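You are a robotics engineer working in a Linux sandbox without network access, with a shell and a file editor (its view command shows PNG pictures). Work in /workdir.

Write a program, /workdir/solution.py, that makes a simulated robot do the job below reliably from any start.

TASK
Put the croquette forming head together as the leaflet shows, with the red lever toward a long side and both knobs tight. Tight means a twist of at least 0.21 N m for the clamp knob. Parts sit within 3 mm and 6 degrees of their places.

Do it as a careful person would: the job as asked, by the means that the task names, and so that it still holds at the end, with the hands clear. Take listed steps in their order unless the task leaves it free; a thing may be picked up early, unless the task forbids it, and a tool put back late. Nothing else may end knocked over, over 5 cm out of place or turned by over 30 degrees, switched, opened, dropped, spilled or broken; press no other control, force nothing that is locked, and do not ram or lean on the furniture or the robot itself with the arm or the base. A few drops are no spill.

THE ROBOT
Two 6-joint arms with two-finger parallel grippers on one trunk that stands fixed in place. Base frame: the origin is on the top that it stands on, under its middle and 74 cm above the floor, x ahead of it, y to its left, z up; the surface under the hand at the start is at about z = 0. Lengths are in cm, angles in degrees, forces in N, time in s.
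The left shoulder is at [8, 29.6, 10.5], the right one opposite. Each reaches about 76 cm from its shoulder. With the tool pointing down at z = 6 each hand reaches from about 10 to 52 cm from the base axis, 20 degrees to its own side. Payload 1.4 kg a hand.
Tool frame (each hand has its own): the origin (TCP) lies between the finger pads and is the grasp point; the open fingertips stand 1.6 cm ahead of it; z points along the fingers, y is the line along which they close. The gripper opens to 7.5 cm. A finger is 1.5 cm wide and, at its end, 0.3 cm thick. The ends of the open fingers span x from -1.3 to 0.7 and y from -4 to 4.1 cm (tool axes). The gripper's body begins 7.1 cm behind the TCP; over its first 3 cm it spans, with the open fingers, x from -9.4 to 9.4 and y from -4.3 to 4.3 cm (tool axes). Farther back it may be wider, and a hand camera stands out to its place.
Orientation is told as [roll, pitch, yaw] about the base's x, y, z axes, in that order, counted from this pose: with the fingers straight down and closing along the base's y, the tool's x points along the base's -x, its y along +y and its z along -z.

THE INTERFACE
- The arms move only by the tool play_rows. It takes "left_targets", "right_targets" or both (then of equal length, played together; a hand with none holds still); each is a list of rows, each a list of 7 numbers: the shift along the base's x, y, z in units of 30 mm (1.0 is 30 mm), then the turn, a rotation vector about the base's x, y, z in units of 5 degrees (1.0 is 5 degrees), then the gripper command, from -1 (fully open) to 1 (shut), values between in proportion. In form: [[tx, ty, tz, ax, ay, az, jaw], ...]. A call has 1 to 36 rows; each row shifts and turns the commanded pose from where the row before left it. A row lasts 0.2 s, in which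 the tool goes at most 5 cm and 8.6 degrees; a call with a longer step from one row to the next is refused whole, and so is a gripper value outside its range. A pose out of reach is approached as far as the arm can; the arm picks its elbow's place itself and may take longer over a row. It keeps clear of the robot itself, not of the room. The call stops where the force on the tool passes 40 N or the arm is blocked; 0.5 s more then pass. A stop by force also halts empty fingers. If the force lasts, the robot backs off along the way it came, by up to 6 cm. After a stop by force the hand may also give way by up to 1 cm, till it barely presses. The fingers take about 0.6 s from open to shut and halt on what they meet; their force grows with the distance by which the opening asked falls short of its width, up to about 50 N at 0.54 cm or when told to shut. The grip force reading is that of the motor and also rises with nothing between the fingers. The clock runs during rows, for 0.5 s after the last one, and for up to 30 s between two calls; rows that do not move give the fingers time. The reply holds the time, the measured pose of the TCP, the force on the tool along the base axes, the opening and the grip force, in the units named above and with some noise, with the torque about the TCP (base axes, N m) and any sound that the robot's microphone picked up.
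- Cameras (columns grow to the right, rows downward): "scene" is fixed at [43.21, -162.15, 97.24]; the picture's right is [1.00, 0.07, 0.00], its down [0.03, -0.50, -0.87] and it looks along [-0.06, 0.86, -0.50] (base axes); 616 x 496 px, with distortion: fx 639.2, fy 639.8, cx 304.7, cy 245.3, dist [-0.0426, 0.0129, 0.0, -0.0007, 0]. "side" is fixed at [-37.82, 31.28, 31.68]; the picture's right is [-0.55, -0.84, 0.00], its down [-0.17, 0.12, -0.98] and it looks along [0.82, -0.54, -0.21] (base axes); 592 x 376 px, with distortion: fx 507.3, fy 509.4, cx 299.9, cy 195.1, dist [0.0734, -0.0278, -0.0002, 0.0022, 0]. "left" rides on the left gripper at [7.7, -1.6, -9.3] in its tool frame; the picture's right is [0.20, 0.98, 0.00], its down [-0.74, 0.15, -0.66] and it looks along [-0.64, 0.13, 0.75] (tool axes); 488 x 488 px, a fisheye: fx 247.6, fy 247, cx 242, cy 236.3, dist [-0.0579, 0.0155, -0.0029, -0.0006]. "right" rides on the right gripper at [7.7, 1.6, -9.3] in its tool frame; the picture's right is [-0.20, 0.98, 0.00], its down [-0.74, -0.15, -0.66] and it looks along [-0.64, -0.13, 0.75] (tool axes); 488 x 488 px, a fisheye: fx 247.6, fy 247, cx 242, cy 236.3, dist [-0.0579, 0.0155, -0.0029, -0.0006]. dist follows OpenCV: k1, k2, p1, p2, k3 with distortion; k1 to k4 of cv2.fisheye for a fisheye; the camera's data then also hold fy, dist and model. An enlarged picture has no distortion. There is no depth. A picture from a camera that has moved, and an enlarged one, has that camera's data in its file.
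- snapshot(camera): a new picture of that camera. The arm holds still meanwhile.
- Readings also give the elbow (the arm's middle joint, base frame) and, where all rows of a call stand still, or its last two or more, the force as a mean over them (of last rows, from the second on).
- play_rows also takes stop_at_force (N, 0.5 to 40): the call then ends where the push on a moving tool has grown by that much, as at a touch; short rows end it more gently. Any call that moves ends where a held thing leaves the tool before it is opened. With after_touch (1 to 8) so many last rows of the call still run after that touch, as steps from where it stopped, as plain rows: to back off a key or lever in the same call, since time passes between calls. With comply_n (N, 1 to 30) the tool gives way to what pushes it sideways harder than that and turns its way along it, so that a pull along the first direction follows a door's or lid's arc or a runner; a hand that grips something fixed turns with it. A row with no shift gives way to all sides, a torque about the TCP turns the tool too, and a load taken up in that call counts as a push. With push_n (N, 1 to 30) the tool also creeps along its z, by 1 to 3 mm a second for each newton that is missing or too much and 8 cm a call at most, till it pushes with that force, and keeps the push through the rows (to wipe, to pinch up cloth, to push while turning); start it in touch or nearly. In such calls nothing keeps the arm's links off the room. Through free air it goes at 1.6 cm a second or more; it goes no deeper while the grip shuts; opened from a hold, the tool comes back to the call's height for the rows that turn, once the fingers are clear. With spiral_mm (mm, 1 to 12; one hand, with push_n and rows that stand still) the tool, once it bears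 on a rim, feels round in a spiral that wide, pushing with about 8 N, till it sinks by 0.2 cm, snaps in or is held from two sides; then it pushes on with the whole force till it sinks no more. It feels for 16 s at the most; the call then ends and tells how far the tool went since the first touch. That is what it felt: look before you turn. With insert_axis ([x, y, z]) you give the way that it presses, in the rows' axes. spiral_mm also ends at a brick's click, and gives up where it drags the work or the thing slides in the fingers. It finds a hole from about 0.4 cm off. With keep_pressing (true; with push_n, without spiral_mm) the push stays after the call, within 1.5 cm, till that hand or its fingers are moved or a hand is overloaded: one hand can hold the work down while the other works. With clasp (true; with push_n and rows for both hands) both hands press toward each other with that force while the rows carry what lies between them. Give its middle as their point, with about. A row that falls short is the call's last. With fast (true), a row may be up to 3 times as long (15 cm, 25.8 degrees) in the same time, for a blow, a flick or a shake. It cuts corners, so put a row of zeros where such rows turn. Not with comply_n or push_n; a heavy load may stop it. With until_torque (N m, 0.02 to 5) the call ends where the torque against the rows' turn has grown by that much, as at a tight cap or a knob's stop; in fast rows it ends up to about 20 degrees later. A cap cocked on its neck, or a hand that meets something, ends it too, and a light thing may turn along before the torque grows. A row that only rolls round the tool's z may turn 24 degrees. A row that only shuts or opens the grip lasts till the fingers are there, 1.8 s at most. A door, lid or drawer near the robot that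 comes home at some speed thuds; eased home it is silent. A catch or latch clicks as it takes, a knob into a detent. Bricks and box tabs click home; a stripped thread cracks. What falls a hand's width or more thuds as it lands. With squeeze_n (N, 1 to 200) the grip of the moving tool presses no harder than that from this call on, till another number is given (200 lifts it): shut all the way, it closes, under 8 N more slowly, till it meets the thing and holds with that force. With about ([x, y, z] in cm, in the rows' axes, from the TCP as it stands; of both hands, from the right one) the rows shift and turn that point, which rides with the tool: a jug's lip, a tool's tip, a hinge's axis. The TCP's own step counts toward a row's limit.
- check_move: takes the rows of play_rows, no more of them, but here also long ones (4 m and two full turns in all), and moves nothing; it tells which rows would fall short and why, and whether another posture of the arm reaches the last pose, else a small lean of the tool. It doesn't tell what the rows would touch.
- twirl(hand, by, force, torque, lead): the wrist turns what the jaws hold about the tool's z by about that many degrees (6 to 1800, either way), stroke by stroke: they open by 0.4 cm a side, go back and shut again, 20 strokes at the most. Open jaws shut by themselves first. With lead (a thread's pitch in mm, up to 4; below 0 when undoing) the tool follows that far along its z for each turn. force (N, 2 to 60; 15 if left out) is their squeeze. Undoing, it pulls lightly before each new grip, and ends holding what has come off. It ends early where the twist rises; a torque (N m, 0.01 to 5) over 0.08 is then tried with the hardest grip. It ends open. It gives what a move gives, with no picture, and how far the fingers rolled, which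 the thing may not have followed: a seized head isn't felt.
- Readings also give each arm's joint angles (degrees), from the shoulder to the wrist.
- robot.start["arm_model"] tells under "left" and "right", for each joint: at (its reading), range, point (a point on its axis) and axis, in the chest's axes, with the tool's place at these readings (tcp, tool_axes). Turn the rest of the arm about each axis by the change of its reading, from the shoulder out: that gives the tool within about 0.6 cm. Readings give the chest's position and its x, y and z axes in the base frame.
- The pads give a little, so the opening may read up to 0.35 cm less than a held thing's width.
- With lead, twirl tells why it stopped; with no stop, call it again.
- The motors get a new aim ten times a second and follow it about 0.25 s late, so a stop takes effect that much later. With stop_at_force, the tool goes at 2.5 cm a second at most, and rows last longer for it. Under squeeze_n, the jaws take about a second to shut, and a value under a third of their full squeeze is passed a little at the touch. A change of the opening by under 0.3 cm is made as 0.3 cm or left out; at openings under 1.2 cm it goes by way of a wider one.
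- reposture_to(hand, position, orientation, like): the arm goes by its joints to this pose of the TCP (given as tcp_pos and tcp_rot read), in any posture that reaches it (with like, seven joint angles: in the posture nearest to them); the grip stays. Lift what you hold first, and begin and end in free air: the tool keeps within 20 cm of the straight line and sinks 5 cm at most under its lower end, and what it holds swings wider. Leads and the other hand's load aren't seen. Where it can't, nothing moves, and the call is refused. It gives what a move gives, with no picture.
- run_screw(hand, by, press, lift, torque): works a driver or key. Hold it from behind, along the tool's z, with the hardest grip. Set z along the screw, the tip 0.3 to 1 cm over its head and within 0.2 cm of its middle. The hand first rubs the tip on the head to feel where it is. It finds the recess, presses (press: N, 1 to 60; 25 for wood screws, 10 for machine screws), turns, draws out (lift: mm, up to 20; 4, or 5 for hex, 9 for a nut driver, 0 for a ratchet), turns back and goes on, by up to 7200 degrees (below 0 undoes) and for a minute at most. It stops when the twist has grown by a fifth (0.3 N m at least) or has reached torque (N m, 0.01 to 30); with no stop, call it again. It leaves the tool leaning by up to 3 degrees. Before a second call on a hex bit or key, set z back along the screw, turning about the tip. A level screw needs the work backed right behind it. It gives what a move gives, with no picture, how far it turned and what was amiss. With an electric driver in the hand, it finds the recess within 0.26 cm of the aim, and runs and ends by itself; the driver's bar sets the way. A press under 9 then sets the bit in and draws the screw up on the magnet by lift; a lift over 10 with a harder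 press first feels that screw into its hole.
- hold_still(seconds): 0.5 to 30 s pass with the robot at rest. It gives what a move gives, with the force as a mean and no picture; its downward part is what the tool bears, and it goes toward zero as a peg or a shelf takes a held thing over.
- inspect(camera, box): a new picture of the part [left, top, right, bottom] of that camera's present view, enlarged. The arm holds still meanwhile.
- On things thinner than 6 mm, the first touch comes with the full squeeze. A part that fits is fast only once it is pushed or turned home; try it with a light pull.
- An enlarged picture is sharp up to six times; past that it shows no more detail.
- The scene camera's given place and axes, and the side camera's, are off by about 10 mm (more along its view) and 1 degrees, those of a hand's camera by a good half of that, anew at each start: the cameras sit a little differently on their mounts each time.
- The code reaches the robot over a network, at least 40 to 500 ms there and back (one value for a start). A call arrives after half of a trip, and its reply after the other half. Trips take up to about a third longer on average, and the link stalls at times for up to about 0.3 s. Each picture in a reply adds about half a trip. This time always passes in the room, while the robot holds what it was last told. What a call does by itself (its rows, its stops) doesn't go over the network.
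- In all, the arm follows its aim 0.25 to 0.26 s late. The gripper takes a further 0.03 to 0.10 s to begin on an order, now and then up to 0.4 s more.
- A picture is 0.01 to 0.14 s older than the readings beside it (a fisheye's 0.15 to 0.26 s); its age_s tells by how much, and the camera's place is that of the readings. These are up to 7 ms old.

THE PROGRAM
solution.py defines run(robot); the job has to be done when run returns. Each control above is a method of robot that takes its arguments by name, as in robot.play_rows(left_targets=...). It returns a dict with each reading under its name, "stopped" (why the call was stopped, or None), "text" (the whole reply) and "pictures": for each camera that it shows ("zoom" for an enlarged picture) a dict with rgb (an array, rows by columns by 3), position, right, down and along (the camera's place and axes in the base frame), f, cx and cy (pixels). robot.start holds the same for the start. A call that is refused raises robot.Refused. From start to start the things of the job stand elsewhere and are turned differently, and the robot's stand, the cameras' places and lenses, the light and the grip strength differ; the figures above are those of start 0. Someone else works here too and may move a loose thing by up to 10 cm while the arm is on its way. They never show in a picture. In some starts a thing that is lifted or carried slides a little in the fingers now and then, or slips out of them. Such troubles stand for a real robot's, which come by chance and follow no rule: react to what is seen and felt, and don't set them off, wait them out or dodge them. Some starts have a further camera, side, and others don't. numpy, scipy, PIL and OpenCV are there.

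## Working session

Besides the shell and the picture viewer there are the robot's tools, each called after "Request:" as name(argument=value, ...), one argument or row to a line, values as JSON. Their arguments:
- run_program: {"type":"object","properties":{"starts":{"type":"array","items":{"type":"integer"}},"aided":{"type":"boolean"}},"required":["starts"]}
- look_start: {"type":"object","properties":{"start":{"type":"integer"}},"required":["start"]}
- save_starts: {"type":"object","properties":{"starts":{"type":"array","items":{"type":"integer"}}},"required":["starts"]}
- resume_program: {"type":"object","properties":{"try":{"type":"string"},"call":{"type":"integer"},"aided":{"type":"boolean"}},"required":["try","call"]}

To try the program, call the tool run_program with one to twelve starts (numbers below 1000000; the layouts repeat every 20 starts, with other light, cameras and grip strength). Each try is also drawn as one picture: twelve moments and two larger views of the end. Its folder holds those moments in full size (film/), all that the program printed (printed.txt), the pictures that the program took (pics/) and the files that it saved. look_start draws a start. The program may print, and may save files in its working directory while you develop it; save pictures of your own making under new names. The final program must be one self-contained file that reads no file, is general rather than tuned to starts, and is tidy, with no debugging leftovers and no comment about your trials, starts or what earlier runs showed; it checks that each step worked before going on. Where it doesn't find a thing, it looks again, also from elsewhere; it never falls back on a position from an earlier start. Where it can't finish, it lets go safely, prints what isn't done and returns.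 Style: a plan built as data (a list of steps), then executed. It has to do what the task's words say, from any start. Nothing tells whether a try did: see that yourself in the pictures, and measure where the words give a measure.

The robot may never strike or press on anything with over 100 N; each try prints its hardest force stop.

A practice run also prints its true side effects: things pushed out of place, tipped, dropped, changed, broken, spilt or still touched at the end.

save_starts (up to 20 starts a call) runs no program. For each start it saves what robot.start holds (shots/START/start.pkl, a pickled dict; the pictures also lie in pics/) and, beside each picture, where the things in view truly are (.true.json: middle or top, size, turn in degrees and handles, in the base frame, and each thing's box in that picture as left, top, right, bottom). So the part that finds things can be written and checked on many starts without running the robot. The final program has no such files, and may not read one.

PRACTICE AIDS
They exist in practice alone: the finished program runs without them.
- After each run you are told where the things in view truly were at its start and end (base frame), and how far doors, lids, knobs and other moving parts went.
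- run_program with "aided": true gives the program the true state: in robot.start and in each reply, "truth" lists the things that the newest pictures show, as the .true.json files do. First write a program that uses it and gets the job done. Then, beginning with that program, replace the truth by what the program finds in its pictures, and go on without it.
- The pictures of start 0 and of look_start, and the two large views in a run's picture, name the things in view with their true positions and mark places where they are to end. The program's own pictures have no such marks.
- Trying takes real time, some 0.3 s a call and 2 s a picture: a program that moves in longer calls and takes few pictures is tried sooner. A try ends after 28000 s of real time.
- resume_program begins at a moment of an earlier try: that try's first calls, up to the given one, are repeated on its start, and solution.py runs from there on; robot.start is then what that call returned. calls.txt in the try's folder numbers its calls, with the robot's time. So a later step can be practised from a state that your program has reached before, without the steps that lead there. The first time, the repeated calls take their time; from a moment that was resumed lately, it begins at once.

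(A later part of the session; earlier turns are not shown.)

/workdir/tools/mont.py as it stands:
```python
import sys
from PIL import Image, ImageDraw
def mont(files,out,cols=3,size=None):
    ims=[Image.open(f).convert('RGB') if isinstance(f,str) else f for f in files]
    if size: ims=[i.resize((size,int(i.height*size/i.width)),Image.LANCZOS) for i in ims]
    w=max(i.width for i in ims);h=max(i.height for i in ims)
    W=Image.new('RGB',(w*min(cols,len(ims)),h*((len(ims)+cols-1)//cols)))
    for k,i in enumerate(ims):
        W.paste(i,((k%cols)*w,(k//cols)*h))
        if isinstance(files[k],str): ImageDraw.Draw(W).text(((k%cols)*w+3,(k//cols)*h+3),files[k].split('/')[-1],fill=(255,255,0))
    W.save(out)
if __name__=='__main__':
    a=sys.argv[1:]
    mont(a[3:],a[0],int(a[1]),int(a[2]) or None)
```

```bash
cd /workdir; cat src/see.py src/find.py; cat tools/ed.py tools/ov.py tools/t15.py; ls runs runs/022*
```

```text
# ---------------------------------------------------------------- pictures and edge fitting

class View:
    """A picture with its lens; T is where its camera is believed to be."""

    def __init__(self, picture):
        self.rgb = np.ascontiguousarray(picture["rgb"])
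        self.f, self.cx, self.cy = picture["f"], picture["cx"], picture["cy"]
        self.fy = picture.get("fy", self.f)
        self.fisheye = picture["dist"] if picture.get("model") == "fisheye" else None
        axes = np.array([picture["right"], picture["down"], picture["along"]]).T
        self.read = pose(nearest_rotation(axes), picture["position"])
        self.T = self.read
        self.image = cv2.GaussianBlur(((self.rgb.astype(np.float32) + 8) / 128) ** GAMMA, (0, 0), 0.7)
        self.hidden, self.field = [], (None, None)

    def project(self, P):
        """Pixels of points given in the camera's frame."""
        x, y, z = P[..., 0], P[..., 1], P[..., 2]
        if self.fisheye is None:
            s = 1 / np.maximum(z, 1e-3)
        else:
            r = np.hypot(x, y) + 1e-9
            a = np.arctan2(r, z)
            b, k = np.minimum(a, 1.3) ** 2, self.fisheye
            s = a * (1 + b * (k[0] + b * (k[1] + b * (k[2] + b * k[3])))) / r
        return np.stack([self.cx + self.f * s * x, self.cy + self.fy * s * y], -1)

    def shows(self, uv, rim=4):
        h, w = self.rgb.shape[:2]
        ok = (uv[..., 0] > rim) & (uv[..., 1] > rim) & (uv[..., 0] < w - 1 - rim) & (uv[..., 1] < h - 1 - rim)
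        if self.fisheye is not None:
            ok &= np.hypot(uv[..., 0] - self.cx, uv[..., 1] - self.cy) < 1.04 * self.f - rim
        return ok

    def clear(self, P, grow=0.12):
        """Which points (camera frame) are in the picture and not behind what the hand brings along."""
        ok = self.shows(self.project(P)) & (P[:, 2] > 0)
        for shape, B in self.hidden:
            back = inv(B)
            ok[ok] = ~shape.blocks(apply(back, P[ok]), back[:3, 3], grow)
        return ok

    def directions(self, blur):
        if self.field[0] != blur:
            self.field = blur, edge_directions(self.image, blur)
        return self.field[1]

    def sample(self, uv, image=None):
        uv = uv.astype(np.float32)
        return cv2.remap(self.image if image is None else image, uv[..., 0], uv[..., 1],
                         cv2.INTER_LINEAR, borderMode=cv2.BORDER_REPLICATE)


class Edges:
    """The edge points that bodies [(shape, pose in the frame X)] show, X being given in the camera's frame."""

    def __init__(self, view, bodies, X, others=(), most=700):
        P, T = [], []
        for k, (shape, B) in enumerate(bodies):
            p, t = shape.edges(inv(X @ B)[:3, 3])
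            P.append(apply(B, p))
            T.append(t @ B[:3, :3].T)
        P, T = np.vstack(P), np.vstack(T)
        index = np.nonzero(view.shows(view.project(apply(X, P))))[0]
        index = index[::1 + len(index) // (6 * most)]
        index = index[view.clear(apply(X, P[index]))]
        blockers = [(s, X @ B, -0.035) for s, B in bodies] + [(s, B, 0.12) for s, B in others]
        for shape, B, grow in blockers:
            back = inv(B)
            index = index[~shape.blocks(apply(back @ X, P[index]), back[:3, 3], grow)]
        if len(index) > most:
            index = index[np.linspace(0, len(index) - 1, most).astype(int)]
        self.view, self.P, self.T = view, P[index], T[index]

    def seen(self, X):
        """Pixels, unit normals, and the normal shift per nudge of X."""
        P, T = apply(X, self.P), self.T @ X[:3, :3].T
        uv = self.view.project(P)
        along = unit(self.view.project(P + 0.01 * T) - uv)
        normal = np.c_[-along[:, 1], along[:, 0]]
        m = unit(np.cross(P, T))
        gain = ((self.view.project(P + 0.01 * m) - uv) * normal).sum(1) / 0.01
        m = (m * gain[:, None]) @ X[:3, :3]
        return uv, normal, np.c_[m, np.cross(self.P, m)]

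    def peaks(self, uv, normal, reach):
        """Offsets (pixels) and weights of the edges found along each normal."""
        line = uv[:, None] + np.arange(-reach - 2, reach + 3)[None, :, None] * normal[:, None]
        along = np.c_[normal[:, 1], -normal[:, 0]][:, None]
        rows = [self.view.sample(line + s * along) for s in (-1.5, 0, 1.5)]
        mean = sum(rows) / 3
        g = np.linalg.norm(mean[:, 2:] - mean[:, :-2], axis=2) / 2
        a, b, c = g[:, :-2], g[:, 1:-1], g[:, 2:]
        offset = np.arange(-reach, reach + 1) + np.clip(0.5 * (a - c) / np.minimum(a - 2 * b + c, -1e-9), -0.5, 0.5)
        sideways = np.linalg.norm(rows[2] - rows[0], axis=2)[:, 2:-2] / 3
        strength = np.maximum(b - sideways, 0) * ((b >= a) & (b > c)) / mean[:, 2:-2].mean(2) ** (1 - 0.5 / GAMMA)
        strength *= 64 / GAMMA
        return offset, strength ** 2 / (strength ** 2 + EDGE_LEVEL ** 2)


GAMMA = 2.0
EDGE_LEVEL = 5.0
Fit = namedtuple("Fit", "X info share count")


def fit_edges(view, bodies, X, spread, others=(), reach=10, prior=None):
    """Refine the pose X (in the camera's frame); spread is the prior's standard deviation per nudge."""
    prior = X if prior is None else prior
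    spread = np.asarray(spread, float)
    stiff = np.diag(1 / spread ** 2) if spread.ndim == 1 else np.linalg.inv(spread)
    info, share, count = np.zeros((6, 6)), 0.0, 0
    widths = [w for w in (reach / 2.0, reach / 4.0) if w > 1.6] + [1.5, 1.0]
    for stage, width in enumerate(widths):
        if stage in (0, len(widths) - 2):
            edges = Edges(view, bodies, X, others)
        count = len(edges.P)
        if count < 12:
            return Fit(X, np.zeros((6, 6)), 0.0, count)
        uv, normal, J = edges.seen(X)
        offset, strength = edges.peaks(uv, normal, int(2.5 * width + 2))
        d, pull = np.zeros(6), gap(X, prior)
        for _ in range(6):
            miss = offset - (J @ d)[:, None]
            w = strength * np.exp(-0.5 * (miss / width) ** 2)
            w /= w.sum(1, keepdims=True) + 0.15
            weight = w.sum(1)
            info = (J.T * weight) @ J / (EDGE_NOISE * width) ** 2
            d = np.linalg.solve(info + stiff, J.T @ (w * offset).sum(1) / (EDGE_NOISE * width) ** 2 + stiff @ pull)
        X, share = nudge(X, d), weight.mean()
    return Fit(X, info, share, count)


EDGE_NOISE = 2.0


def best_shift(view, bodies, X, grid, others=(), blur=2.0):
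    """Of the poses nudge(X, d) for d in grid, the one whose edges agree best with the picture."""
    edges = Edges(view, bodies, X, others, most=260)
    if len(edges.P) < 12:
        return X, 0.0
    field = view.directions(blur)
    uv, normal, _ = edges.seen(X)
    kind = direction_index(normal)
    P = edges.P + grid[:, None, :3] + np.cross(grid[:, None, 3:], edges.P)
    at = np.round(view.project(apply(X, P))).astype(int)
    h, w = field.shape[1:]
    score = field[kind, np.clip(at[..., 1], 0, h - 1), np.clip(at[..., 0], 0, w - 1)].mean(1)
    return nudge(X, grid[np.argmax(score)]), float(score.max()) / 255


def direction_index(normal):
    return np.round(np.arctan2(normal[:, 1], normal[:, 0]) / np.pi * 8).astype(int) % 8


def edge_directions(image, blur):
    """For eight directions, how much each pixel lies on an edge with that normal (0 to 255)."""
    image = 128 * image ** (0.5 / GAMMA)
    gx, gy = cv2.Sobel(image, cv2.CV_32F, 1, 0, scale=0.125), cv2.Sobel(image, cv2.CV_32F, 0, 1, scale=0.125)
    xx, xy, yy = (cv2.GaussianBlur((a * b).sum(2), (0, 0), 0.8) for a, b in ((gx, gx), (gx, gy), (gy, gy)))
    power = cv2.magnitude(xx - yy, 2 * xy) + 1e-6
    level, cosine, sine = 255 * power / (power + EDGE_LEVEL ** 2), (xx - yy) / power, 2 * xy / power
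    layers, size = np.zeros((8, *level.shape), np.uint8), 2 * int(blur / 2) + 1
    for layer, angle in zip(layers, range(0, 360, 45)):
        x, y = map(float, polar(1, angle))
        along = cv2.dilate(level * np.maximum(x * cosine + y * sine, 0) ** 2, np.ones((size, size)))
        layer[1:-1, 1:-1] = cv2.GaussianBlur(along, (0, 0), blur / 2)[1:-1, 1:-1]
    return layers


def lattice(*spans):
    """All nudges on a grid; each span is (half width, step) or None."""
    axes = [np.arange(-round(s[0] / s[1]), round(s[0] / s[1]) + 1) * s[1] if s else [0.0] for s in spans]
    return np.stack(np.meshgrid(*axes, indexing="ij"), -1).reshape(-1, 6)


# ---------------------------------------------------------------- finding things on the table

FACES = {"plate": PLATE_TOP, "ring": RING_TOP, "bridge": BRIDGE_TOP, "jaw": JAW_TOP,
         "nozzle": NOZZLE_TOP, "sleeve": SLEEVE_TOP, "knob": KNOB_TOP, "tube": TUBE_TOP}
PERIODS = {"plate": 180, "ring": 360, "bridge": 180, "jaw": 360}
# How far off a pose may be (cm and radians) before it is fitted.
UNCALIBRATED = np.array([1.5, 1.5, 1.5, 0.08, 0.08, 0.1])
CALIBRATED = np.array([0.5, 0.5, 0.25, 0.012, 0.012, 0.05])
LYING = np.array([0.6, 0.6, 0.2, 0.008, 0.008, 0.1])


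def middle_of(kind):
    """The middle of a part's main body, in its own frame."""
    return np.array([3.5, 0.9, 0.0]) if kind == "jaw" else np.zeros(3)


def about_middle(kind, T):
    """A part as a body around its middle, and that middle's pose."""
    shift = pose(p=middle_of(kind))
    return [(SHAPES[kind], inv(shift))], T @ shift


def laid_flat(kind, T):
    middle = apply(T, middle_of(kind))
    return flat(middle[0], middle[1], yaw_of(T)) @ pose(p=-middle_of(kind))


class Overhead:
    """A picture redrawn as the level z would look from straight above."""

    def __init__(self, view, z=1.4, centre=None, half=36.0, cell=0.15, steepest=66):
        self.view, self.z, self.cell, self.eye = view, z, cell, view.T[:3, 3]
        self.corner = (self.eye[:2] if centre is None else centre[:2]) - half
        self.n = 4 * int(half / cell / 2)
        P = self.places(np.stack(np.meshgrid(np.arange(self.n), np.arange(self.n)), -1))
        seen = apply(inv(view.T), P)
        uv = view.project(seen)
        self.image = view.sample(uv)
        clear = view.clear(seen[2::4, 2::4].reshape(-1, 3), 0.2).reshape(self.n // 4, -1)
        self.valid = cv2.resize(clear.astype(np.float32), None, fx=4, fy=4) > 0.9
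        self.valid &= unit(self.eye - P)[..., 2] > np.cos(np.radians(steepest))
        self.fields = {}

    def places(self, cells):
        return np.concatenate([self.corner + self.cell * cells, np.full(cells.shape[:-1] + (1,), self.z)], -1)

    def field(self, blur, stride):
        if (blur, stride) not in self.fields:
            self.fields[blur, stride] = (edge_directions(self.image, blur) * self.valid)[:, ::stride, ::stride]
        return self.fields[blur, stride]

    def matches(self, kind, most, least=0.3, slack=0.0):
        """The likeliest poses of an upright part, by the edges of its top face, as (score, pose)."""
        shape, top = SHAPES[kind], FACES[kind]
        on_face = np.nonzero(np.abs(shape.points[:, 2] - top) < 0.03)[0]
        on_face = on_face[np.linspace(0, len(on_face) - 1, 90 if kind in PERIODS else 48).astype(int)]
        points, tangents = shape.points[on_face] - middle_of(kind), shape.tangents[on_face]
        scale = (self.eye[2] - self.z) / (self.eye[2] - top)
        stride = 2 if kind in PERIODS else 1
        field = self.field(2 * stride + round(slack / self.cell), stride)
        yaws = np.arange(0, PERIODS[kind], 7.5 if kind == "jaw" else 4) if kind in PERIODS else [0.0]
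        pad, n = int(12 * scale / self.cell / stride), field.shape[1]
        field = np.pad(field, ((0, 0), (pad, pad), (pad, pad))).astype(np.uint16)
        best, best_yaw = np.zeros((n, n), np.uint16), np.zeros((n, n))
        for yaw in yaws:
            R = about_z(yaw)
            at = np.round(points @ R.T * scale / self.cell / stride).astype(int) + pad
            normal = tangents @ (about_z(90) @ R).T
            total = np.zeros_like(best)
            for k, (x, y, _) in zip(direction_index(normal), at):
                total += field[k, y:y + n, x:x + n]
            best_yaw[total > best] = yaw
            best = np.maximum(best, total)
        best = best / (255 * len(points))
        found = []
        while len(found) < most and best.max() > least:
            y, x = np.unravel_index(best.argmax(), best.shape)
            p = self.eye + (self.places(stride * np.array([x, y])) - self.eye) / scale
            found.append((float(best[y, x]), flat(p[0], p[1], best_yaw[y, x]) @ pose(p=-middle_of(kind))))
            cv2.circle(best, (int(x), int(y)), int(1.2 / self.cell / stride), 0, -1)
        return found


def fit_part(view, kind, T, spread=LYING, others=(), reach=6):
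    """Refine a part's pose T (base frame) in one picture."""
    bodies, middle = about_middle(kind, T)
    eye = inv(view.T)
    fit = fit_edges(view, bodies, eye @ middle, spread, [(s, eye @ B) for s, B in others], reach)
    return fit._replace(X=view.T @ fit.X @ bodies[0][1])


def seek(view, bodies, T, spread, others, span=1.0, swing=0.06):
    """Fit bodies that are expected within span (cm) and swing (radians) of the pose T (base frame)."""
    eye = inv(view.T)
    others = [(shape, eye @ B) for shape, B in others]
    across = (span, min(span / 10, 0.1))
    grid = lattice(across, across, None, None, None, (swing, 0.02) if swing else None)
    start, _ = best_shift(view, bodies, eye @ T, grid, others, blur=4)
    fit = fit_edges(view, bodies, start, spread, others, reach=10, prior=eye @ T)
    return fit._replace(X=view.T @ fit.X)


def spot_plate(views, guesses=(), load=()):
    """The pose of the plate, which may bear a load [(shape, seat)], or None if the pictures do not show it."""
    fits = []
    for view in views:
        for T in [*guesses, *(T for _, T in Overhead(view).matches("plate", 2, slack=0.8))]:
            for reach in (14, 6):
                fit = fit_part(view, "plate", T, UNCALIBRATED, [(shape, T @ seat) for shape, seat in load], reach)
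                T = fit.X
            fits.append(fit)
    best = max(fits, key=lambda fit: fit.share * min(1.0, fit.count / 500), default=None)
    return laid_flat("plate", best.X) if best and best.share > 0.42 else None


def vote(views, shape, poses, blur):
    """How well the shape's edges agree with all the pictures, for each of the poses."""
    pick = np.linspace(0, len(shape.points) - 1, 110).astype(int)
    ends = np.r_[shape.points[pick], shape.points[pick] + 0.2 * shape.tangents[pick]]
    scores = np.zeros(len(poses))
    for view in views:
        X = inv(view.T) @ poses
        uv = view.project((ends @ X[:, :3, :3].transpose(0, 2, 1) + X[:, None, :3, 3]).astype(np.float32))
        uv, ahead = uv[:, :len(pick)], uv[:, len(pick):]
        kind = (direction_index((ahead - uv).reshape(-1, 2)).reshape(len(poses), -1) + 4) % 8
        field = view.directions(blur)
        x, y = np.clip(uv + 0.5, 0, len(field[0]) - 1).astype(int).transpose(2, 0, 1)
        scores += ((field[kind, y, x] - field.mean(0, np.float32)[y, x]) * view.shows(uv, 12)).mean(1)
    return scores


def find_leaflet(views, base):
    """The pose of the leaflet, which stands facing the arm's base."""
    shape, rough = SHAPES["leaflet"], []
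    offsets = np.array([flat(x, y) for x in np.arange(-36, 37, 2.0) for y in np.arange(36, 76, 1.5)])
    for yaw in np.arange(-110, 11, 3.0):
        poses = flat(base[0], base[1], yaw) @ offsets
        scores = vote(views, shape, poses, 8)
        rough.append((scores.max(), poses[scores.argmax()]))
    around = np.array([flat(d[0], d[1], d[5]) for d in lattice((2.4, 0.4), (1.6, 0.4), None, None, None, (3, 0.75))])
    poses = np.vstack([T @ around for _, T in sorted(rough, key=lambda r: -r[0])[:5]])
    return poses[vote(views, shape, poses, 3).argmax()]
def sub(f,a,b):
    f='/workdir/src/'+f; s=open(f).read(); assert s.count(a)==1,(f,a,s.count(a)); open(f,'w').write(s.replace(a,b))
# overlay: python3 tools/ov.py RUN v1 v2 ...
exec(open('/workdir/tools/dev.py').read())
def load(run):
    V,F,C=pickle.load(open(f'{run}/dbg.pkl','rb'))
    fs=sorted(f for f in glob.glob(f'{run}/pics/*.png') if '/000_' not in f and ('zoom' in f or 'right' in f))
    return V,F,C,fs[-len(V):]
def getview(V,fs,i):
    v=View(loadpic(fs[i]));v.__dict__.update(V[i]);v.hidden=[(gripper_shape(v.opening),inv(V[i]['mount']))];return v
if __name__=='__main__' and len(sys.argv)>2:
    run=glob.glob(f'/workdir/runs/{sys.argv[1]}*')[0];V,F,C,fs=load(run);ims=[]
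    for a in sys.argv[2:]:
        i=int(a.rstrip('r'));v=getview(V,fs,i);B=lambda L:[(SHAPES[k],b) for k,b in L]
        ims.append(draw(v,[(B(f[1]),f[2],B(f[3])) for f in F if f[0]==i and f[1] and a[-1]!='r'],scale=1.5 if len(sys.argv)>3 else 2))
    mont(ims,'/tmp/a.png',min(len(ims),2 if len(ims)<5 else 3))
# offline: planner + routes over the layouts
exec(open('/workdir/tools/dev.py').read())
import time
st=pickle.load(open(f'shots/0/start.pkl','rb'))
class R:
    start=st
    class Refused(Exception):pass
def fake(job):
    arm=job.arm;arm.rows=0;arm.top=0
    def pj(path,**k):
        if any(q is None for q in path): raise Trouble('out of reach')
        P=[arm.aim]+[arm.chain.forward(q) for q in path];rows=np.array(rows_along(P,0))
        if min(arm.chain.margin(q) for q in path)<-0.5: print('  LIMIT',min(arm.chain.margin(q) for q in path))
        if np.linalg.norm(rows[:,:3],axis=1).max()*3>5 or np.linalg.norm(rows[:,3:6],axis=1).max()*5>8.6:print('  STEP')
        arm.emin=min([getattr(arm,'emin',99)]+[np.degrees(q[2]) for q in path]);arm.aim=P[-1];arm.rows+=len(path);arm.top=max(arm.top,max(p[2,3] for p in P))
    arm.play_joints=pj;arm.opening=lambda:arm.asked;arm.read=lambda:arm.aim
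def bench_of(job,s):
    b=job.bench
    for t in truth(s):
        if t['name'] in KIND:b.add(KIND[t['name']],true_pose(t))
        elif 'leaflet' in t['name']:b.fixtures.append((SHAPES['leaflet'],flat(*t['centre'][:2],t['yaw'])@flat(0,-9.65)))
    return b
if __name__=='__main__':
  for s in (map(int,sys.argv[1:]) if len(sys.argv)>1 else range(20)):
    job=Job(R);arm=job.arm;fake(job);t0=time.time();b=bench_of(job,s);out=[]
    for stn in NEAR_LOOKS+FAR_LOOKS: job.scout.go(arm.station(*stn))
    def carry(g,rise):
        gr=GRIPS[g.part.kind];arm.asked=min(7.5,gr.width+PICK_GAP);arm.top=0
        job.hand.go(arm.above(g.part.T@g.hand,3.0)@BACK_OFF);H=squared(inv(g.hand),apply(g.hand,GRIP_POINT));job.hand.part,job.hand.hold=g.part,H;arm.asked=gr.width
        job.hand.go(raised(g.target,rise)@inv(H));g.part.T=g.target;job.hand.part=None;arm.aim=raised(g.target@inv(H),gr.rise+.5)
    def d(g,T):
        G=T@g.hand;return '%d/%d/e%d/r%d'%(tilt_of(G),np.degrees(arm.joints(G)[5]),np.degrees(arm.joints(G)[2]),np.degrees(np.arcsin(G[2,1])))
    for step in PLAN:
      try:
        if isinstance(step,Screwing):
            if g is None: continue
            k=best_stroke(arm,b,g.part);out.append('(%d/%d)'%(10*len(k)-10,tilt_of(k[0])));continue
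        tg=[b.plate.T@x for x in step.seats]
        o=step.kind[0]
        for _ in range(3):
            g,direct=choose_grasp(arm,b,b.loose(step.kind),tg,step.depth+1.2)
            if direct: break
            o+='[%s %.1f]'%(d(g,g.part.T),g.cost);carry(g,4)
        if g is NO_GRASP or not direct: out.append(o+':FAIL');continue
        o+=':%s %.1f'%(d(g,g.part.T),g.cost) if g.cost>2 or arm.stretch(g.part.T@g.hand) else '';carry(g,step.depth+1.4);g.part.seat=inv(b.plate.T)@g.target
        out.append(o+('^%d'%arm.top if arm.top>16 else ''))
      except Trouble as e:
        out.append(o+':TROUBLE(%s r%d)'%(e,arm.polar(g.part.middle())[1]));job.hand.part=None;g.part.T=g.target;g.part.seat=inv(b.plate.T)@g.target
    print(s,'%.0fs'%(time.time()-t0),arm.rows,'emin %d'%arm.emin,' '.join(out),flush=True)
runs:
002_start0
003_start8
004_start1
005_start1
005_start18
005_start3
006_start10
006_start5
006_start8
007_start0
008_start16
009_start16
010_start1
010_start18
010_start3
011_start2
011_start8
012_start0
012_start5
013_start0
013_start15
013_start3
013_start4
013_start5
013_start8
014_start0
014_start15
014_start4
014_start8
015_start0
015_start15
015_start17
015_start4
016_start0
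016_start13
016_start17
016_start3
016_start4
016_start5
017_start0
017_start17
017_start18
017_start3
017_start4
018_start8
019_start13
019_start2
020_start20
020_start21
020_start22
020_start23
020_start24
020_start25
020_start26
020_start27
020_start28
020_start29
020_start30
020_start31
021_start25
022_start28
022_start29
022_start30
022_start37
022_start43
022_start44
022_start45
022_start47
023_start47
024_start45
024_start47

runs/022_start28:
calls.txt
dbg.pkl
film
film.png
log.txt
pics
printed.txt
solution.py
state1.pkl
state10.pkl
state11.pkl
state12.pkl
state13.pkl
state14.pkl
state15.pkl
state2.pkl
state3.pkl
state4.pkl
state5.pkl
state6.pkl
state7.pkl
state8.pkl
state9.pkl

runs/022_start29:
calls.txt
dbg.pkl
film
film.png
log.txt
pics
printed.txt
solution.py
state1.pkl
state10.pkl
state11.pkl
state12.pkl
state13.pkl
state14.pkl
state15.pkl
state2.pkl
state3.pkl
state4.pkl
state5.pkl
state6.pkl
state7.pkl
state8.pkl
state9.pkl

runs/022_start30:
calls.txt
dbg.pkl
film
film.png
log.txt
pics
printed.txt
solution.py
state1.pkl
state10.pkl
state11.pkl
state12.pkl
state13.pkl
state14.pkl
state15.pkl
state2.pkl
state3.pkl
state4.pkl
state5.pkl
state6.pkl
state7.pkl
state8.pkl
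state9.pkl

runs/022_start37:
calls.txt
dbg.pkl
film
film.png
log.txt
pics
printed.txt
solution.py
state1.pkl
state10.pkl
state11.pkl
state12.pkl
state13.pkl
state14.pkl
state15.pkl
state2.pkl
state3.pkl
state4.pkl
state5.pkl
state6.pkl
state7.pkl
state8.pkl
state9.pkl

runs/022_start43:
calls.txt
dbg.pkl
film
film.png
log.txt
pics
printed.txt
solution.py
state1.pkl
state10.pkl
state11.pkl
state12.pkl
state13.pkl
state14.pkl
state15.pkl
state2.pkl
state3.pkl
state4.pkl
state5.pkl
state6.pkl
state7.pkl
state8.pkl
state9.pkl

runs/022_start44:
calls.txt
dbg.pkl
film
film.png
log.txt
pics
printed.txt
solution.py
state1.pkl
state10.pkl
state11.pkl
state12.pkl
state13.pkl
state14.pkl
state15.pkl
state2.pkl
state3.pkl
state4.pkl
state5.pkl
state6.pkl
state7.pkl
state8.pkl
state9.pkl

runs/022_start45:
calls.txt
dbg.pkl
film
film.png
log.txt
pics
printed.txt
solution.py
state1.pkl
state10.pkl
state11.pkl
state12.pkl
state13.pkl
state14.pkl
state15.pkl
state2.pkl
state3.pkl
state4.pkl
state5.pkl
state6.pkl
state7.pkl
state8.pkl
state9.pkl

runs/022_start47:
calls.txt
dbg.pkl
film
film.png
log.txt
pics
printed.txt
solution.py
state1.pkl
state10.pkl
state11.pkl
state12.pkl
state13.pkl
state14.pkl
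state15.pkl
state2.pkl
state3.pkl
state4.pkl
state5.pkl
state6.pkl
state7.pkl
state8.pkl
state9.pkl
```

```bash
cd /workdir/runs; for s in 28 43 44 47; do echo "== $s"; grep -n -E "TROUBLE|TEXT|SLID|STOPPED" 022_start$s/log.txt | cut -c1-220; done
```

```text
== 28
78:  96  335 TROUBLE jaw 3 on its pin: something has been moved
269: 267  707 TEXT ['stopped in row 5 (right hand): the held thing left the tool; the commanded pose is now the measured one']
270: 267  707 STOPPED stopped in row 5 (right hand): the held thing left the tool; the commanded pose is now the [60.22, -37.29, 5.72] w 0.0
271: 267  707 TROUBLE drive ring over the pegs: the arm stopped (stopped in row 5 (right hand): the held thing left the tool; the commanded pose is now the measured one)
622: 557 1999 TEXT ['stopped in row 4 (right hand): the torque grew by the amount asked; the commanded pose is now the measured one']
623: 557 1999 STOPPED stopped in row 4 (right hand): the torque grew by the amount asked; the commanded pose is  [56.11, -24.38, 8.11] w 2.88
640: 587 2137 TROUBLE second knob on its stud: the fingers missed the knob
656: 611 2262   SLID? [  0.64  -0.3    0.09  -6.74 -14.51  -0.  ]
658: 611 2262 TROUBLE second knob on its stud: the knob is not in the hand as it should be
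662: 615 2290   SLID? [ 0.04 -0.02  1.24 -1.69 -3.63 -0.  ]
776: 737 3196 TEXT ['stopped in row 5 (right hand): the torque grew by the amount asked; the commanded pose is now the measured one']
777: 737 3196 STOPPED stopped in row 5 (right hand): the torque grew by the amount asked; the commanded pose is  [44.76, -13.67, 8.11] w 2.88
847: 805 3362 TROUBLE The forming head is put together.
848: 805 3362 TROUBLE calls 805 time 3362 cpu 102 MB 470
== 43
116: 110  400 TROUBLE jaw 3 on its pin: the jaw is not where it was
227: 203  609   SLID? [-0.21 -0.21 -0.02  6.05 14.94  5.67]
521: 438 1734 TEXT ['stopped in row 3 (right hand): the torque grew by the amount asked; the commanded pose is now the measured one']
522: 438 1734 STOPPED stopped in row 3 (right hand): the torque grew by the amount asked; the commanded pose is  [42.79, -20.92, 8.36] w 2.86
538: 460 1836 TROUBLE second knob on its stud: the knob is not where it was
549: 474 1869 TROUBLE second knob on its stud: the knob is not where it was
562: 490 1905 TROUBLE second knob on its stud: the knob is not where it was
726: 650 3099 TEXT ['stopped in row 18 (right hand): the torque grew by the amount asked; the commanded pose is now the measured one']
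727: 650 3099 STOPPED stopped in row 18 (right hand): the torque grew by the amount asked; the commanded pose is [49.52, -6.73, 8.71] w 2.86
796: 715 3285 TROUBLE The forming head is put together.
797: 715 3285 TROUBLE calls 715 time 3285 cpu 79 MB 458
== 44
242: 212  699   SLID? [ 0.01  0.01 -0.68  2.84 -2.82  0.  ]
245: 213  702 TEXT ['stopped in row 4 (right hand): the held thing left the tool; the commanded pose is now the measured one']
246: 213  702 STOPPED stopped in row 4 (right hand): the held thing left the tool; the commanded pose is now the [57.97, -45.35, 9.73] w 0.0
247: 213  702 TROUBLE drive ring over the pegs: the arm stopped (stopped in row 4 (right hand): the held thing left the tool; the commanded pose is now the measured one)
516: 449 1944 TEXT ['stopped in row 5 (right hand): the torque grew by the amount asked; the commanded pose is now the measured one']
517: 449 1944 STOPPED stopped in row 5 (right hand): the torque grew by the amount asked; the commanded pose is  [51.21, -35.54, 8.55] w 2.85
627: 570 3130 TEXT ['stopped in row 5 (right hand): the torque grew by the amount asked; the commanded pose is now the measured one']
628: 570 3130 STOPPED stopped in row 5 (right hand): the torque grew by the amount asked; the commanded pose is  [39.66, -24.43, 8.51] w 2.85
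698: 634 3313 TROUBLE The forming head is put together.
699: 634 3313 TROUBLE calls 634 time 3313 cpu 69 MB 452
== 47
85: 105  360   SLID? [-0.  0.  0.  0. -0.  0.]
181: 164  517 TROUBLE jaw 5 on its pin: the jaw does not sit right
183: 165  518 TEXT ['right hand out of reach, approached as far as the arm can: row 6 (row 6: joint 4 at its end (1 is at the shoulder); short by 1.7 cm and 5.0 degrees)']
503: 409 1150 TEXT ['stopped in row 9 (right hand): the torque grew by the amount asked; the commanded pose is now the measured one']
504: 409 1150 STOPPED stopped in row 9 (right hand): the torque grew by the amount asked; the commanded pose is  [52.74, -21.68, 7.99] w 2.91
518: 419 1177 TROUBLE first knob screwed tight: the fingers missed the knob
607: 512 2009 TEXT ['stopped in row 25 (right hand): the torque grew by the amount asked; the commanded pose is now the measured one']
608: 512 2009 STOPPED stopped in row 25 (right hand): the torque grew by the amount asked; the commanded pose is [53.65, -21.52, 8.88] w 2.9
629: 537 2151 TROUBLE second knob on its stud: the knob is not where it was
727: 647 3035 TEXT ['stopped in row 5 (right hand): the torque grew by the amount asked; the commanded pose is now the measured one']
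728: 647 3035 STOPPED stopped in row 5 (right hand): the torque grew by the amount asked; the commanded pose is  [41.83, -12.55, 8.29] w 2.85
807: 730 3221 TROUBLE The forming head is put together.
808: 730 3221 TROUBLE calls 730 time 3221 cpu 86 MB 470
```

```bash
cd /workdir; cat tools/dev.py; cat tools/t20.py; cat tools/t19.py; cat tools/t17.py
```

```text
import json,pickle,glob,sys,os
sys.path.insert(0,'/workdir/tools')
for _f in ['kin','shapes','see','find','arm','bench','grasp','plan','scout','hand','job']: exec(open(f'/workdir/src/{_f}.py').read())
from PIL import Image
from mont import mont
np.set_printoptions(precision=3,suppress=True,linewidth=200)
def loadpic(fn):
    c=json.load(open(fn.replace('.png','.json')));c['rgb']=np.array(Image.open(fn).convert('RGB'));return c
def truth(s):
    th={}
    for f in glob.glob(f'/workdir/shots/{s%20}/pics/*.true.json'):
        for t in json.load(open(f))['things']: th[(t['name'],tuple(t['centre']))]=t
    return list(th.values())
def draw(view,items,scale=2,im=None):
    im=cv2.resize(view.rgb,None,fx=scale,fy=scale,interpolation=cv2.INTER_CUBIC) if im is None else im
    for k,(bodies,X,*rest) in enumerate(items):
        e=Edges(view,bodies,X,rest[0] if rest else (),most=900)
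        if len(e.P)==0: continue
        for u in (view.project(apply(X,e.P))+.5)*scale-.5:
            cv2.circle(im,(int(round(u[0]*16)),int(round(u[1]*16))),10,[(255,0,0),(0,255,255),(255,0,255),(0,255,0)][k%4],-1,cv2.LINE_AA,4)
    return Image.fromarray(im)
I4=np.eye(4)
KIND={'forming head plate':'plate','iris jaw':'jaw','drive ring':'ring','bridge plate':'bridge','spacer sleeve':'sleeve','clamp knob':'knob','dough nozzle':'nozzle','filling tube':'tube'}
def true_pose(t):
    k=KIND[t['name']];T=flat(*t['centre'][:2],t['yaw'])
    return T@flat(*{'jaw':(-3.0,-.85),'ring':(0,2.15)}.get(k,(0,0)))
def mkview(d):
    v=View.__new__(View);v.__dict__.update(d);v.image=cv2.GaussianBlur(((v.rgb.astype(np.float32)+8)/128)**GAMMA,(0,0),.7);v.field=(None,None);v.hidden=[];return v
def mkarm(model,chest,given):
    a=Arm.__new__(Arm);a.chain=Chain({'arm_model':model,'chest position':chest},'right');a.given_mount=a.mount=given;a.offsets=np.zeros(6);return a
exec(open('/workdir/tools/dev.py').read())
np.set_printoptions(precision=1,suppress=True,linewidth=200)
for f in sorted(glob.glob('/workdir/runs/02[02]_start*/state1.pkl')):
    s=int(f.split('start')[1].split('/')[0]);d=pickle.load(open(f,'rb'))
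    class R: start=d['start']
    arm=Arm(R);arm.offsets,arm.mount=d['offsets'],d['mount']
    P=d['parts'][0][1];t=[t for t in truth(s) if 'head plate' in t['name']][0]
    az,r=arm.polar(P[:3,3]);rd=arm.station(az,r,5);tr=arm.true(rd)
    Rz=about_z(-az)
    print(s,np.degrees(arm.offsets),'actual shift',(Rz@(np.r_[t['centre'][:2],0]-P[:3,3]))[:2],'est',Rz@(rd[:3,3]-tr[:3,3]))
# true camera poses from whole-scene fits -> joint errors by posture
exec(open('/workdir/tools/ov.py').read().split("if __name__")[0])
np.set_printoptions(precision=1,suppress=True,linewidth=200)
for name in sys.argv[1:]:
  run=f'/workdir/runs/{name}';s=int(run.split('start')[1]);V,F,C,fs=load(run)
  d=pickle.load(open(run+'/state1.pkl','rb'))
  class R: start=d['start']
  arm=Arm(R);arm.offsets,arm.mount=d['offsets'],d['mount']
  scene=[(SHAPES[KIND[t['name']]],true_pose(t)) for t in truth(s) if t['name'] in KIND]
  P=[B for sh,B in scene if sh is SHAPES['plate']][0];scene=[(sh,inv(P)@B) for sh,B in scene]
  out=[];print(name,np.degrees(arm.offsets))
  for i in range(2,23):
    v=arm.place_camera(getview(V,fs,i));X=inv(v.T)@P
    best=None
    for dp in (-6,-3,0,3,6):
        X0=inv(arm.chain.forward(v.joints+arm.offsets+np.radians([0,0,0,dp,0,0]))@arm.mount)@P
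        X1,sc=best_shift(v,scene,X0,lattice((1.8,.3),(1.8,.3),None,None,None,(.03,.015)),blur=4)
        f=fit_edges(v,scene,fit_edges(v,scene,X1,UNCALIBRATED,reach=12).X,UNCALIBRATED,reach=5)
        if best is None or f.share>best.share:best=f
    T=P@inv(best.X);q=arm.chain.inverse(T@inv(arm.mount))
    print(i,'%.2f'%best.share,best.count,np.degrees(v.joints).round(),np.degrees(q-v.joints),'cam err',gap(v.T,T)*[1,1,1,57,57,57])
    out.append((v.joints,best))
  pickle.dump((out,P,d['start']['arm_model'],d['start']['chest position'],d['given'],d['mount']),open(f'/tmp/cam_{name}.pkl','wb'))
# replay the survey's vision from a run's pictures, with profile
exec(open('/workdir/tools/ov.py').read().split("if __name__")[0])
import time,cProfile,pstats,resource
run=glob.glob(f'/workdir/runs/{sys.argv[1]}')[0];s=int(run.split('start')[1]);V,F,C,fs=load(run)
d=pickle.load(open(sorted(glob.glob(run+'/state*.pkl'),key=os.path.getmtime)[0],'rb'))
class R: start=d['start']
arm=Arm(R);arm.offsets,arm.mount=d['offsets'],d['mount']
views=[]
for i,v in enumerate(V):
    if v['fisheye'] is None and len(views)>8 and 'far' in globals(): break
    if v['fisheye'] is not None:
        if len(views)==8: far=1
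        views.append(arm.place_camera(getview(V,fs,i)))
views=views[:13]
def go():
    b=Bench(arm.chain.base);t=time.time();P=spot_plate(views[:8]);print('plate',time.time()-t)
    b.add('plate',d['parts'][0][1]);b.fixtures.append((SHAPES['leaflet'],find_leaflet(views[:8],arm.chain.base)));print('leaflet',time.time()-t,gap(d['leaflet'],b.fixtures[1][1]))
    b.detect(views);print('detect',time.time()-t,b.missing());return b
pr=cProfile.Profile();b=pr.runcall(go);pstats.Stats(pr).sort_stats('tottime').print_stats(12)
print([(p.kind,p.middle()[:2].round(1).tolist()) for p in b.parts],resource.getrusage(0).ru_maxrss/1e3)
```

```bash
cd /workdir/runs; sed -n 528,575p 022_start43/log.txt | cut -c1-220; echo; sed -n 620,632p 022_start47/log.txt | cut -c1-220; echo; sed -n 255,290p 022_start28/log.txt | cut -c1-200; echo;  sed -n 228,262p 022_start44/log.txt | cut -c1-200
```

```text
 452 1816   TIGHTEN True idle 0.03 [0.1  0.2  0.18 0.27 0.28 0.32 0.36 0.38 0.49]
 455 1824    fit v154 plate share 0.69 n 700 [-0.2  -0.07  0.07 -0.2  -0.1  -0.29]
 455 1824    fit v154 knob share 0.75 n 195 [-0.03 -0.01  0.04 -0.21  0.07  0.05]
 455 1824   KNOB height 0.12 plate [ 45.23 -13.75] 62.7
 455 1824 STEP 12 second knob on its stud 
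 455 1825   pick knob cost 0.8 az/r [12.97 55.52] q [13. 53. 51. 47. 93.  0.] lean 26
 458 1832    fit v156 knob share 0.71 n 168 [ 0.14 -0.11  0.13 -0.01  0.49 -0.12]
 459 1835    settle [-0.17 -0.07 -0.44 -0.24  0.56  0.19] [ 2.4  0.8 -0.2]
 460 1836    fit v157 knob share 0.00 n 4 [0. 0. 0. 0. 0. 0.]
 460 1836   FORGET knob [ 60.23 -17.65   0.13]
 460 1836 TROUBLE second knob on its stud: the knob is not where it was
 460 1836 STEP 12 second knob on its stud AGAIN
 464 1846 REPLATE [ 0.07 -0.11  0.    0.    0.   -0.16]
 464 1846 SEARCH [ 59.53 -17.82   4.63]
 470 1859   part knob [ 60.15 -17.74] 0
 470 1859 SEARCHED []
 470 1859   pick knob cost 0.8 az/r [12.76 55.53] q [13. 53. 51. 47. 93.  0.] lean 26
 472 1863    fit v163 knob share 0.71 n 166 [ 0.19  0.22  0.17  0.34  0.22 -0.15]
 473 1868    settle [-0.13 -0.01 -0.23 -0.11  0.24 -0.1 ] [2.8 0.5 0.5]
 474 1869    fit v164 knob share 0.00 n 0 [0. 0. 0. 0. 0. 0.]
 474 1869   FORGET knob [ 60.34 -17.51   0.17]
 474 1869 TROUBLE second knob on its stud: the knob is not where it was
 474 1869 STEP 12 second knob on its stud AGAIN
 478 1878 REPLATE [0.09 0.12 0.   0.   0.   0.16]
 478 1878 SEARCH [ 59.65 -17.64   4.88]
 484 1890   part knob [ 60.2  -17.71] 0
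 484 1890 SEARCHED []
 484 1891   pick knob cost 0.8 az/r [12.78 55.58] q [13. 53. 51. 48. 93.  0.] lean 26
 486 1896    fit v170 knob share 0.73 n 168 [ 0.09  0.27  0.09  0.32  0.32 -0.09]
 487 1900    settle [-0.04 -0.09 -0.09  0.06 -0.05  0.24] [1.5 0.  0.4]
 488 1901    fit v171 knob share 0.58 n 33 [ 0.25  1.26  0.38  0.17  0.15 -0.  ]
 489 1904    settle [ 0.02  0.02  0.36  0.06 -0.43  0.13] [-2.8 -0.5 -0.3]
 490 1905    fit v172 knob share 0.10 n 131 [-0.36 -0.33 -0.24 -0.03 -0.04 -0.14]
 490 1905   FORGET knob [ 60.54 -16.17   0.47]
 490 1905 TROUBLE second knob on its stud: the knob is not where it was
 490 1905 STEP 12 second knob on its stud AGAIN
 494 1916 REPLATE [0.02 0.06 0.   0.   0.   0.15]
 494 1916 SEARCH [ 59.59 -16.38   5.78]
 500 1930   part knob [ 60.15 -17.73] 0
 500 1930 SEARCHED []
 500 1931   pick knob cost 0.8 az/r [12.76 55.53] q [13. 53. 51. 47. 93.  0.] lean 26
 502 1936    fit v178 knob share 0.72 n 169 [ 0.08  0.21  0.17 -0.03  0.52 -0.02]
 503 1940    settle [ 0.07 -0.07  0.34 -0.11 -0.47 -0.07] [-0.6 -1.1  0.3]
 504 1941    fit v179 knob share 0.79 n 77 [ 0.15  0.01 -0.08  0.37 -0.1  -0.01]
 505 1944    settle [-0.11  0.04 -0.32 -0.16  0.23 -0.14] [1.7 0.4 0.5]
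 506 1945    fit v180 knob share 0.48 n 39 [ 0.45  0.87  0.42  0.28  0.04 -0.  ]
 507 1948    settle [ 0.07  0.01 -0.15  0.1   0.12  0.13] [ 0.8 -0.2  0.9]
 508 1949    fit v181 knob share 0.60 n 48 [-0.5  -0.83 -0.33 -0.12 -0.07 -0.  ]

 532 2134    fit v183 plate share 0.66 n 700 [-1.34 -0.8  -0.08  1.09 -0.69  5.36]
 532 2134    fit v183 knob share 0.80 n 197 [ 0.01 -0.06 -0.02  0.46 -1.07 -0.19]
 532 2134   KNOB height -0.02 plate [ 47.35 -17.43] 150.3
 532 2134 STEP 12 second knob on its stud 
 532 2135   pick knob cost 0.2 az/r [-16.89  47.27] q [-17.  53.  49.  66.  89.   2.] lean 7
 535 2144    fit v185 knob share 0.77 n 197 [-0.07 -0.36  0.03 -0.16  0.69 -0.06]
 536 2149    settle [-0.25 -0.17  0.34  0.51  0.29  0.17] [0.5 0.1 0.3]
 537 2151    fit v186 knob share 0.02 n 178 [ 0.81  0.32  0.13 -0.04  0.04 -0.  ]
 537 2151   FORGET knob [ 51.14 -44.09   0.03]
 537 2151 TROUBLE second knob on its stud: the knob is not where it was
 537 2151 STEP 12 second knob on its stud AGAIN
 541 2172 REPLATE [-0.39 -0.57  0.    0.    0.    0.93]
 541 2172 SEARCH [ 50.69 -44.19   4.81]

 251  682   level [-0.05  0.03  1.55  0.2   0.33  0.16] [ 0.8  0.3 -0.4]
 252  684   level [-0.07  0.01  0.44  0.21  0.33  0.16] [ 2.   1.7 -0.3]
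 252  684   insert
 252  684   level [-0.07  0.01  0.44  0.21  0.33  0.16] [ 2.   1.7 -0.3]
 253  686   level [ 0.04 -0.05  0.06  0.03  0.18  0.19] [-2.2 -1.2  0.4]
 255  689   check
 256  690    fit v94 plate share 0.68 n 700 [ 0.01 -0.05  0.12 -0.21  0.34 -0.02]
 256  690    fit v94 jaw share 0.81 n 276 [ 0.01 -0.02  0.07 -0.14  0.06  0.2 ]
 256  690 STEP 6 drive ring over the pegs 
 256  690   pick ring cost 1.0 az/r [-4.34 55.53] q [ -9.  56.  48.  50.  82. -13.] lean 26
 259  695    fit v96 ring share 0.78 n 700 [-0.06  0.1   0.19 -0.02  0.28 -0.33]
 260  698    settle [ 0.11 -0.05  0.1   0.   -0.19  0.03] [ 1.  -0.8  0.9]
 261  699    fit v97 ring share 0.78 n 700 [ 0.04 -0.05  0.03  0.03  0.07  0.11]
 264  702    lower [ 0.09 -0.02  0.12  0.08 -0.25  0.01] [2.7 0.3 1.9]
 267  707 TEXT ['stopped in row 5 (right hand): the held thing left the tool; the commanded pose is now the measured one']
 267  707 STOPPED stopped in row 5 (right hand): the held thing left the tool; the commanded pose is now the [60.22, -37.29, 5.72] w 0.0
 267  707 TROUBLE drive ring over the pegs: the arm stopped (stopped in row 5 (right hand): the held thing left the tool; the commanded pose is now the measured one)
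 267  707 STEP 6 drive ring over the pegs AGAIN
 268  707   FORGET ring [ 61.36 -34.26   0.22]
 272  714 REPLATE [0.19 0.13 0.   0.   0.   0.06]
 272  714 SEARCH [ 60.08 -37.83   5.8 ]
 278  725   part ring [ 59.38 -33.25] 147
 278  725 SEARCHED []
 278  726   pick ring cost 1.0 az/r [-3.48 53.48] q [-7. 52. 54. 54. 92. 12.] lean 20
 280  729    fit v103 ring share 0.77 n 700 [ 0.04  0.14  0.14  0.2   0.24 -0.22]
 281  732    settle [-0.05 -0.01 -0.19 -0.04  0.27  0.11] [ 1.8 -0.2  0.2]
 282  733    fit v104 ring share 0.78 n 700 [-0.06  0.02  0.06  0.01  0.16 -0.02]
 283  735    settle [ 0.02 -0.05 -0.26 -0.05  0.11 -0.08] [0.7 0.6 1.1]
 284  736    fit v105 ring share 0.78 n 700 [ 0.02 -0.06 -0.02 -0.05 -0.01 -0.05]
 287  739    lower [-0.   -0.    0.11 -0.13  0.04 -0.02] [ 1.5 -1.5  1. ]
 291  745    fit v106 ring share 0.79 n 700 [ 0.02  0.02 -0.02  0.17 -0.12  0.76]
 291  745   picked w 4.17 hold vs plan [-0.09 -0.04 -0.09 -0.12  0.09 -0.99]
 293  751    fit v107 ring share 0.80 n 700 [-0.   -0.    0.    0.01  0.   -0.04]
 293  751    fit v107 plate share 0.58 n 369 [-0.18 -0.14  0.21  0.02  0.    0.19]
 293  751    fit v107 jaw share 0.57 n 308 [-0.   -0.01  0.   -0.    0.02  0.15]
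 294  758    settle [-0.51 -0.24 -0.3  -0.59  1.42 -0.11] [ 0.8  0.  -0.6]

 196  666   level [-0.05 -0.01  0.7  -0.12  0.14 -0.14] [0.8 0.5 1.3]
 196  666   insert
 196  666   level [-0.05 -0.01  0.7  -0.12  0.14 -0.14] [0.8 0.5 1.3]
 197  670   level [-0.06  0.    0.08 -0.22  0.04 -0.14] [ 1.4 -0.4  3.4]
 199  675   check
 200  676    fit v79 plate share 0.65 n 700 [ 0.02  0.02  0.07  0.13 -0.15 -0.  ]
 200  676    fit v79 jaw share 0.74 n 308 [ 0.05  0.04  0.03 -0.54 -0.09 -0.05]
 200  676 STEP 6 drive ring over the pegs 
 200  676   pick ring cost 1.0 az/r [-11.26  53.76] q [-16.  50.  59.  42.  87. -12.] lean 26
 203  683    fit v81 ring share 0.76 n 700 [ 0.01  0.33  0.35 -0.15  0.48 -0.36]
 204  686    settle [-0.08  0.09  0.02  0.15  0.25  0.06] [ 0.8 -0.7  0.9]
 205  688    fit v82 ring share 0.76 n 700 [ 0.09 -0.04 -0.05  0.04  0.1  -0.02]
 208  691    lower [0.03 0.01 0.13 0.08 0.09 0.28] [ 3.3 -1.   2.6]
 212  699    fit v83 ring share 0.23 n 700 [ 0.11  0.09  0.15 -0.96  0.15 -1.37]
 212  699   SLID? [ 0.01  0.01 -0.68  2.84 -2.82  0.  ]
 212  699    fit v83 ring share 0.78 n 700 [-0.08  0.2  -0.5   3.17 -1.41 -3.34]
 212  699   picked w 4.07 hold vs plan [ 0.13  0.1  -0.57  4.99  1.2   1.25]
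 213  702 TEXT ['stopped in row 4 (right hand): the held thing left the tool; the commanded pose is now the measured one']
 213  702 STOPPED stopped in row 4 (right hand): the held thing left the tool; the commanded pose is now the [57.97, -45.35, 9.73] w 0.0
 213  702 TROUBLE drive ring over the pegs: the arm stopped (stopped in row 4 (right hand): the held thing left the tool; the commanded pose is now the measured one)
 213  702 STEP 6 drive ring over the pegs AGAIN
 214  702   FORGET ring [ 56.5  -40.27   1.62]
 218  711 REPLATE [-0.01 -0.18  0.    0.    0.    0.22]
 218  711 SEARCH [ 56.59 -44.14   9.09]
 224  724   part ring [ 56.23 -39.93] 138
 224  724 SEARCHED []
 224  724   pick ring cost 0.9 az/r [-11.19  51.2 ] q [-15.  51.  54.  58.  99.  26.] lean 14
 226  729    fit v89 ring share 0.76 n 700 [ 0.29 -0.2   0.23  0.16  0.48  0.  ]
 227  732    settle [-0.08 -0.01 -0.28  0.14  0.34  0.03] [ 0.7 -0.1  0.3]
 228  733    fit v90 ring share 0.73 n 700 [-0.02  0.23  0.07 -0.06  0.09 -0.19]
 229  736    settle [ 0.04 -0.06  0.39 -0.02 -0.2   0.12] [ 1.8 -0.6  1. ]
 230  737    fit v91 ring share 0.74 n 700 [ 0.04 -0.06 -0.05  0.05  0.01  0.1 ]
 231  739    settle [-0.03  0.02 -0.1   0.07  0.14 -0.05] [ 2.2 -0.2 -0.1]
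 232  741    fit v92 ring share 0.75 n 700 [ 0.02 -0.    0.02 -0.14  0.05 -0.03]
 235  745    lower [ 0.01 -0.05  0.09 -0.13 -0.16 -0.05] [ 8.5 -1.6  2.2]
```

```bash
cd /workdir; python3 tools/ov.py 022_start43 156 157 164 171 172 179; cp /tmp/a.png /tmp/a43.png; python3 tools/ov.py 022_start47 185 186; cp /tmp/a.png /tmp/a47.png
```

```text
(no output)
```

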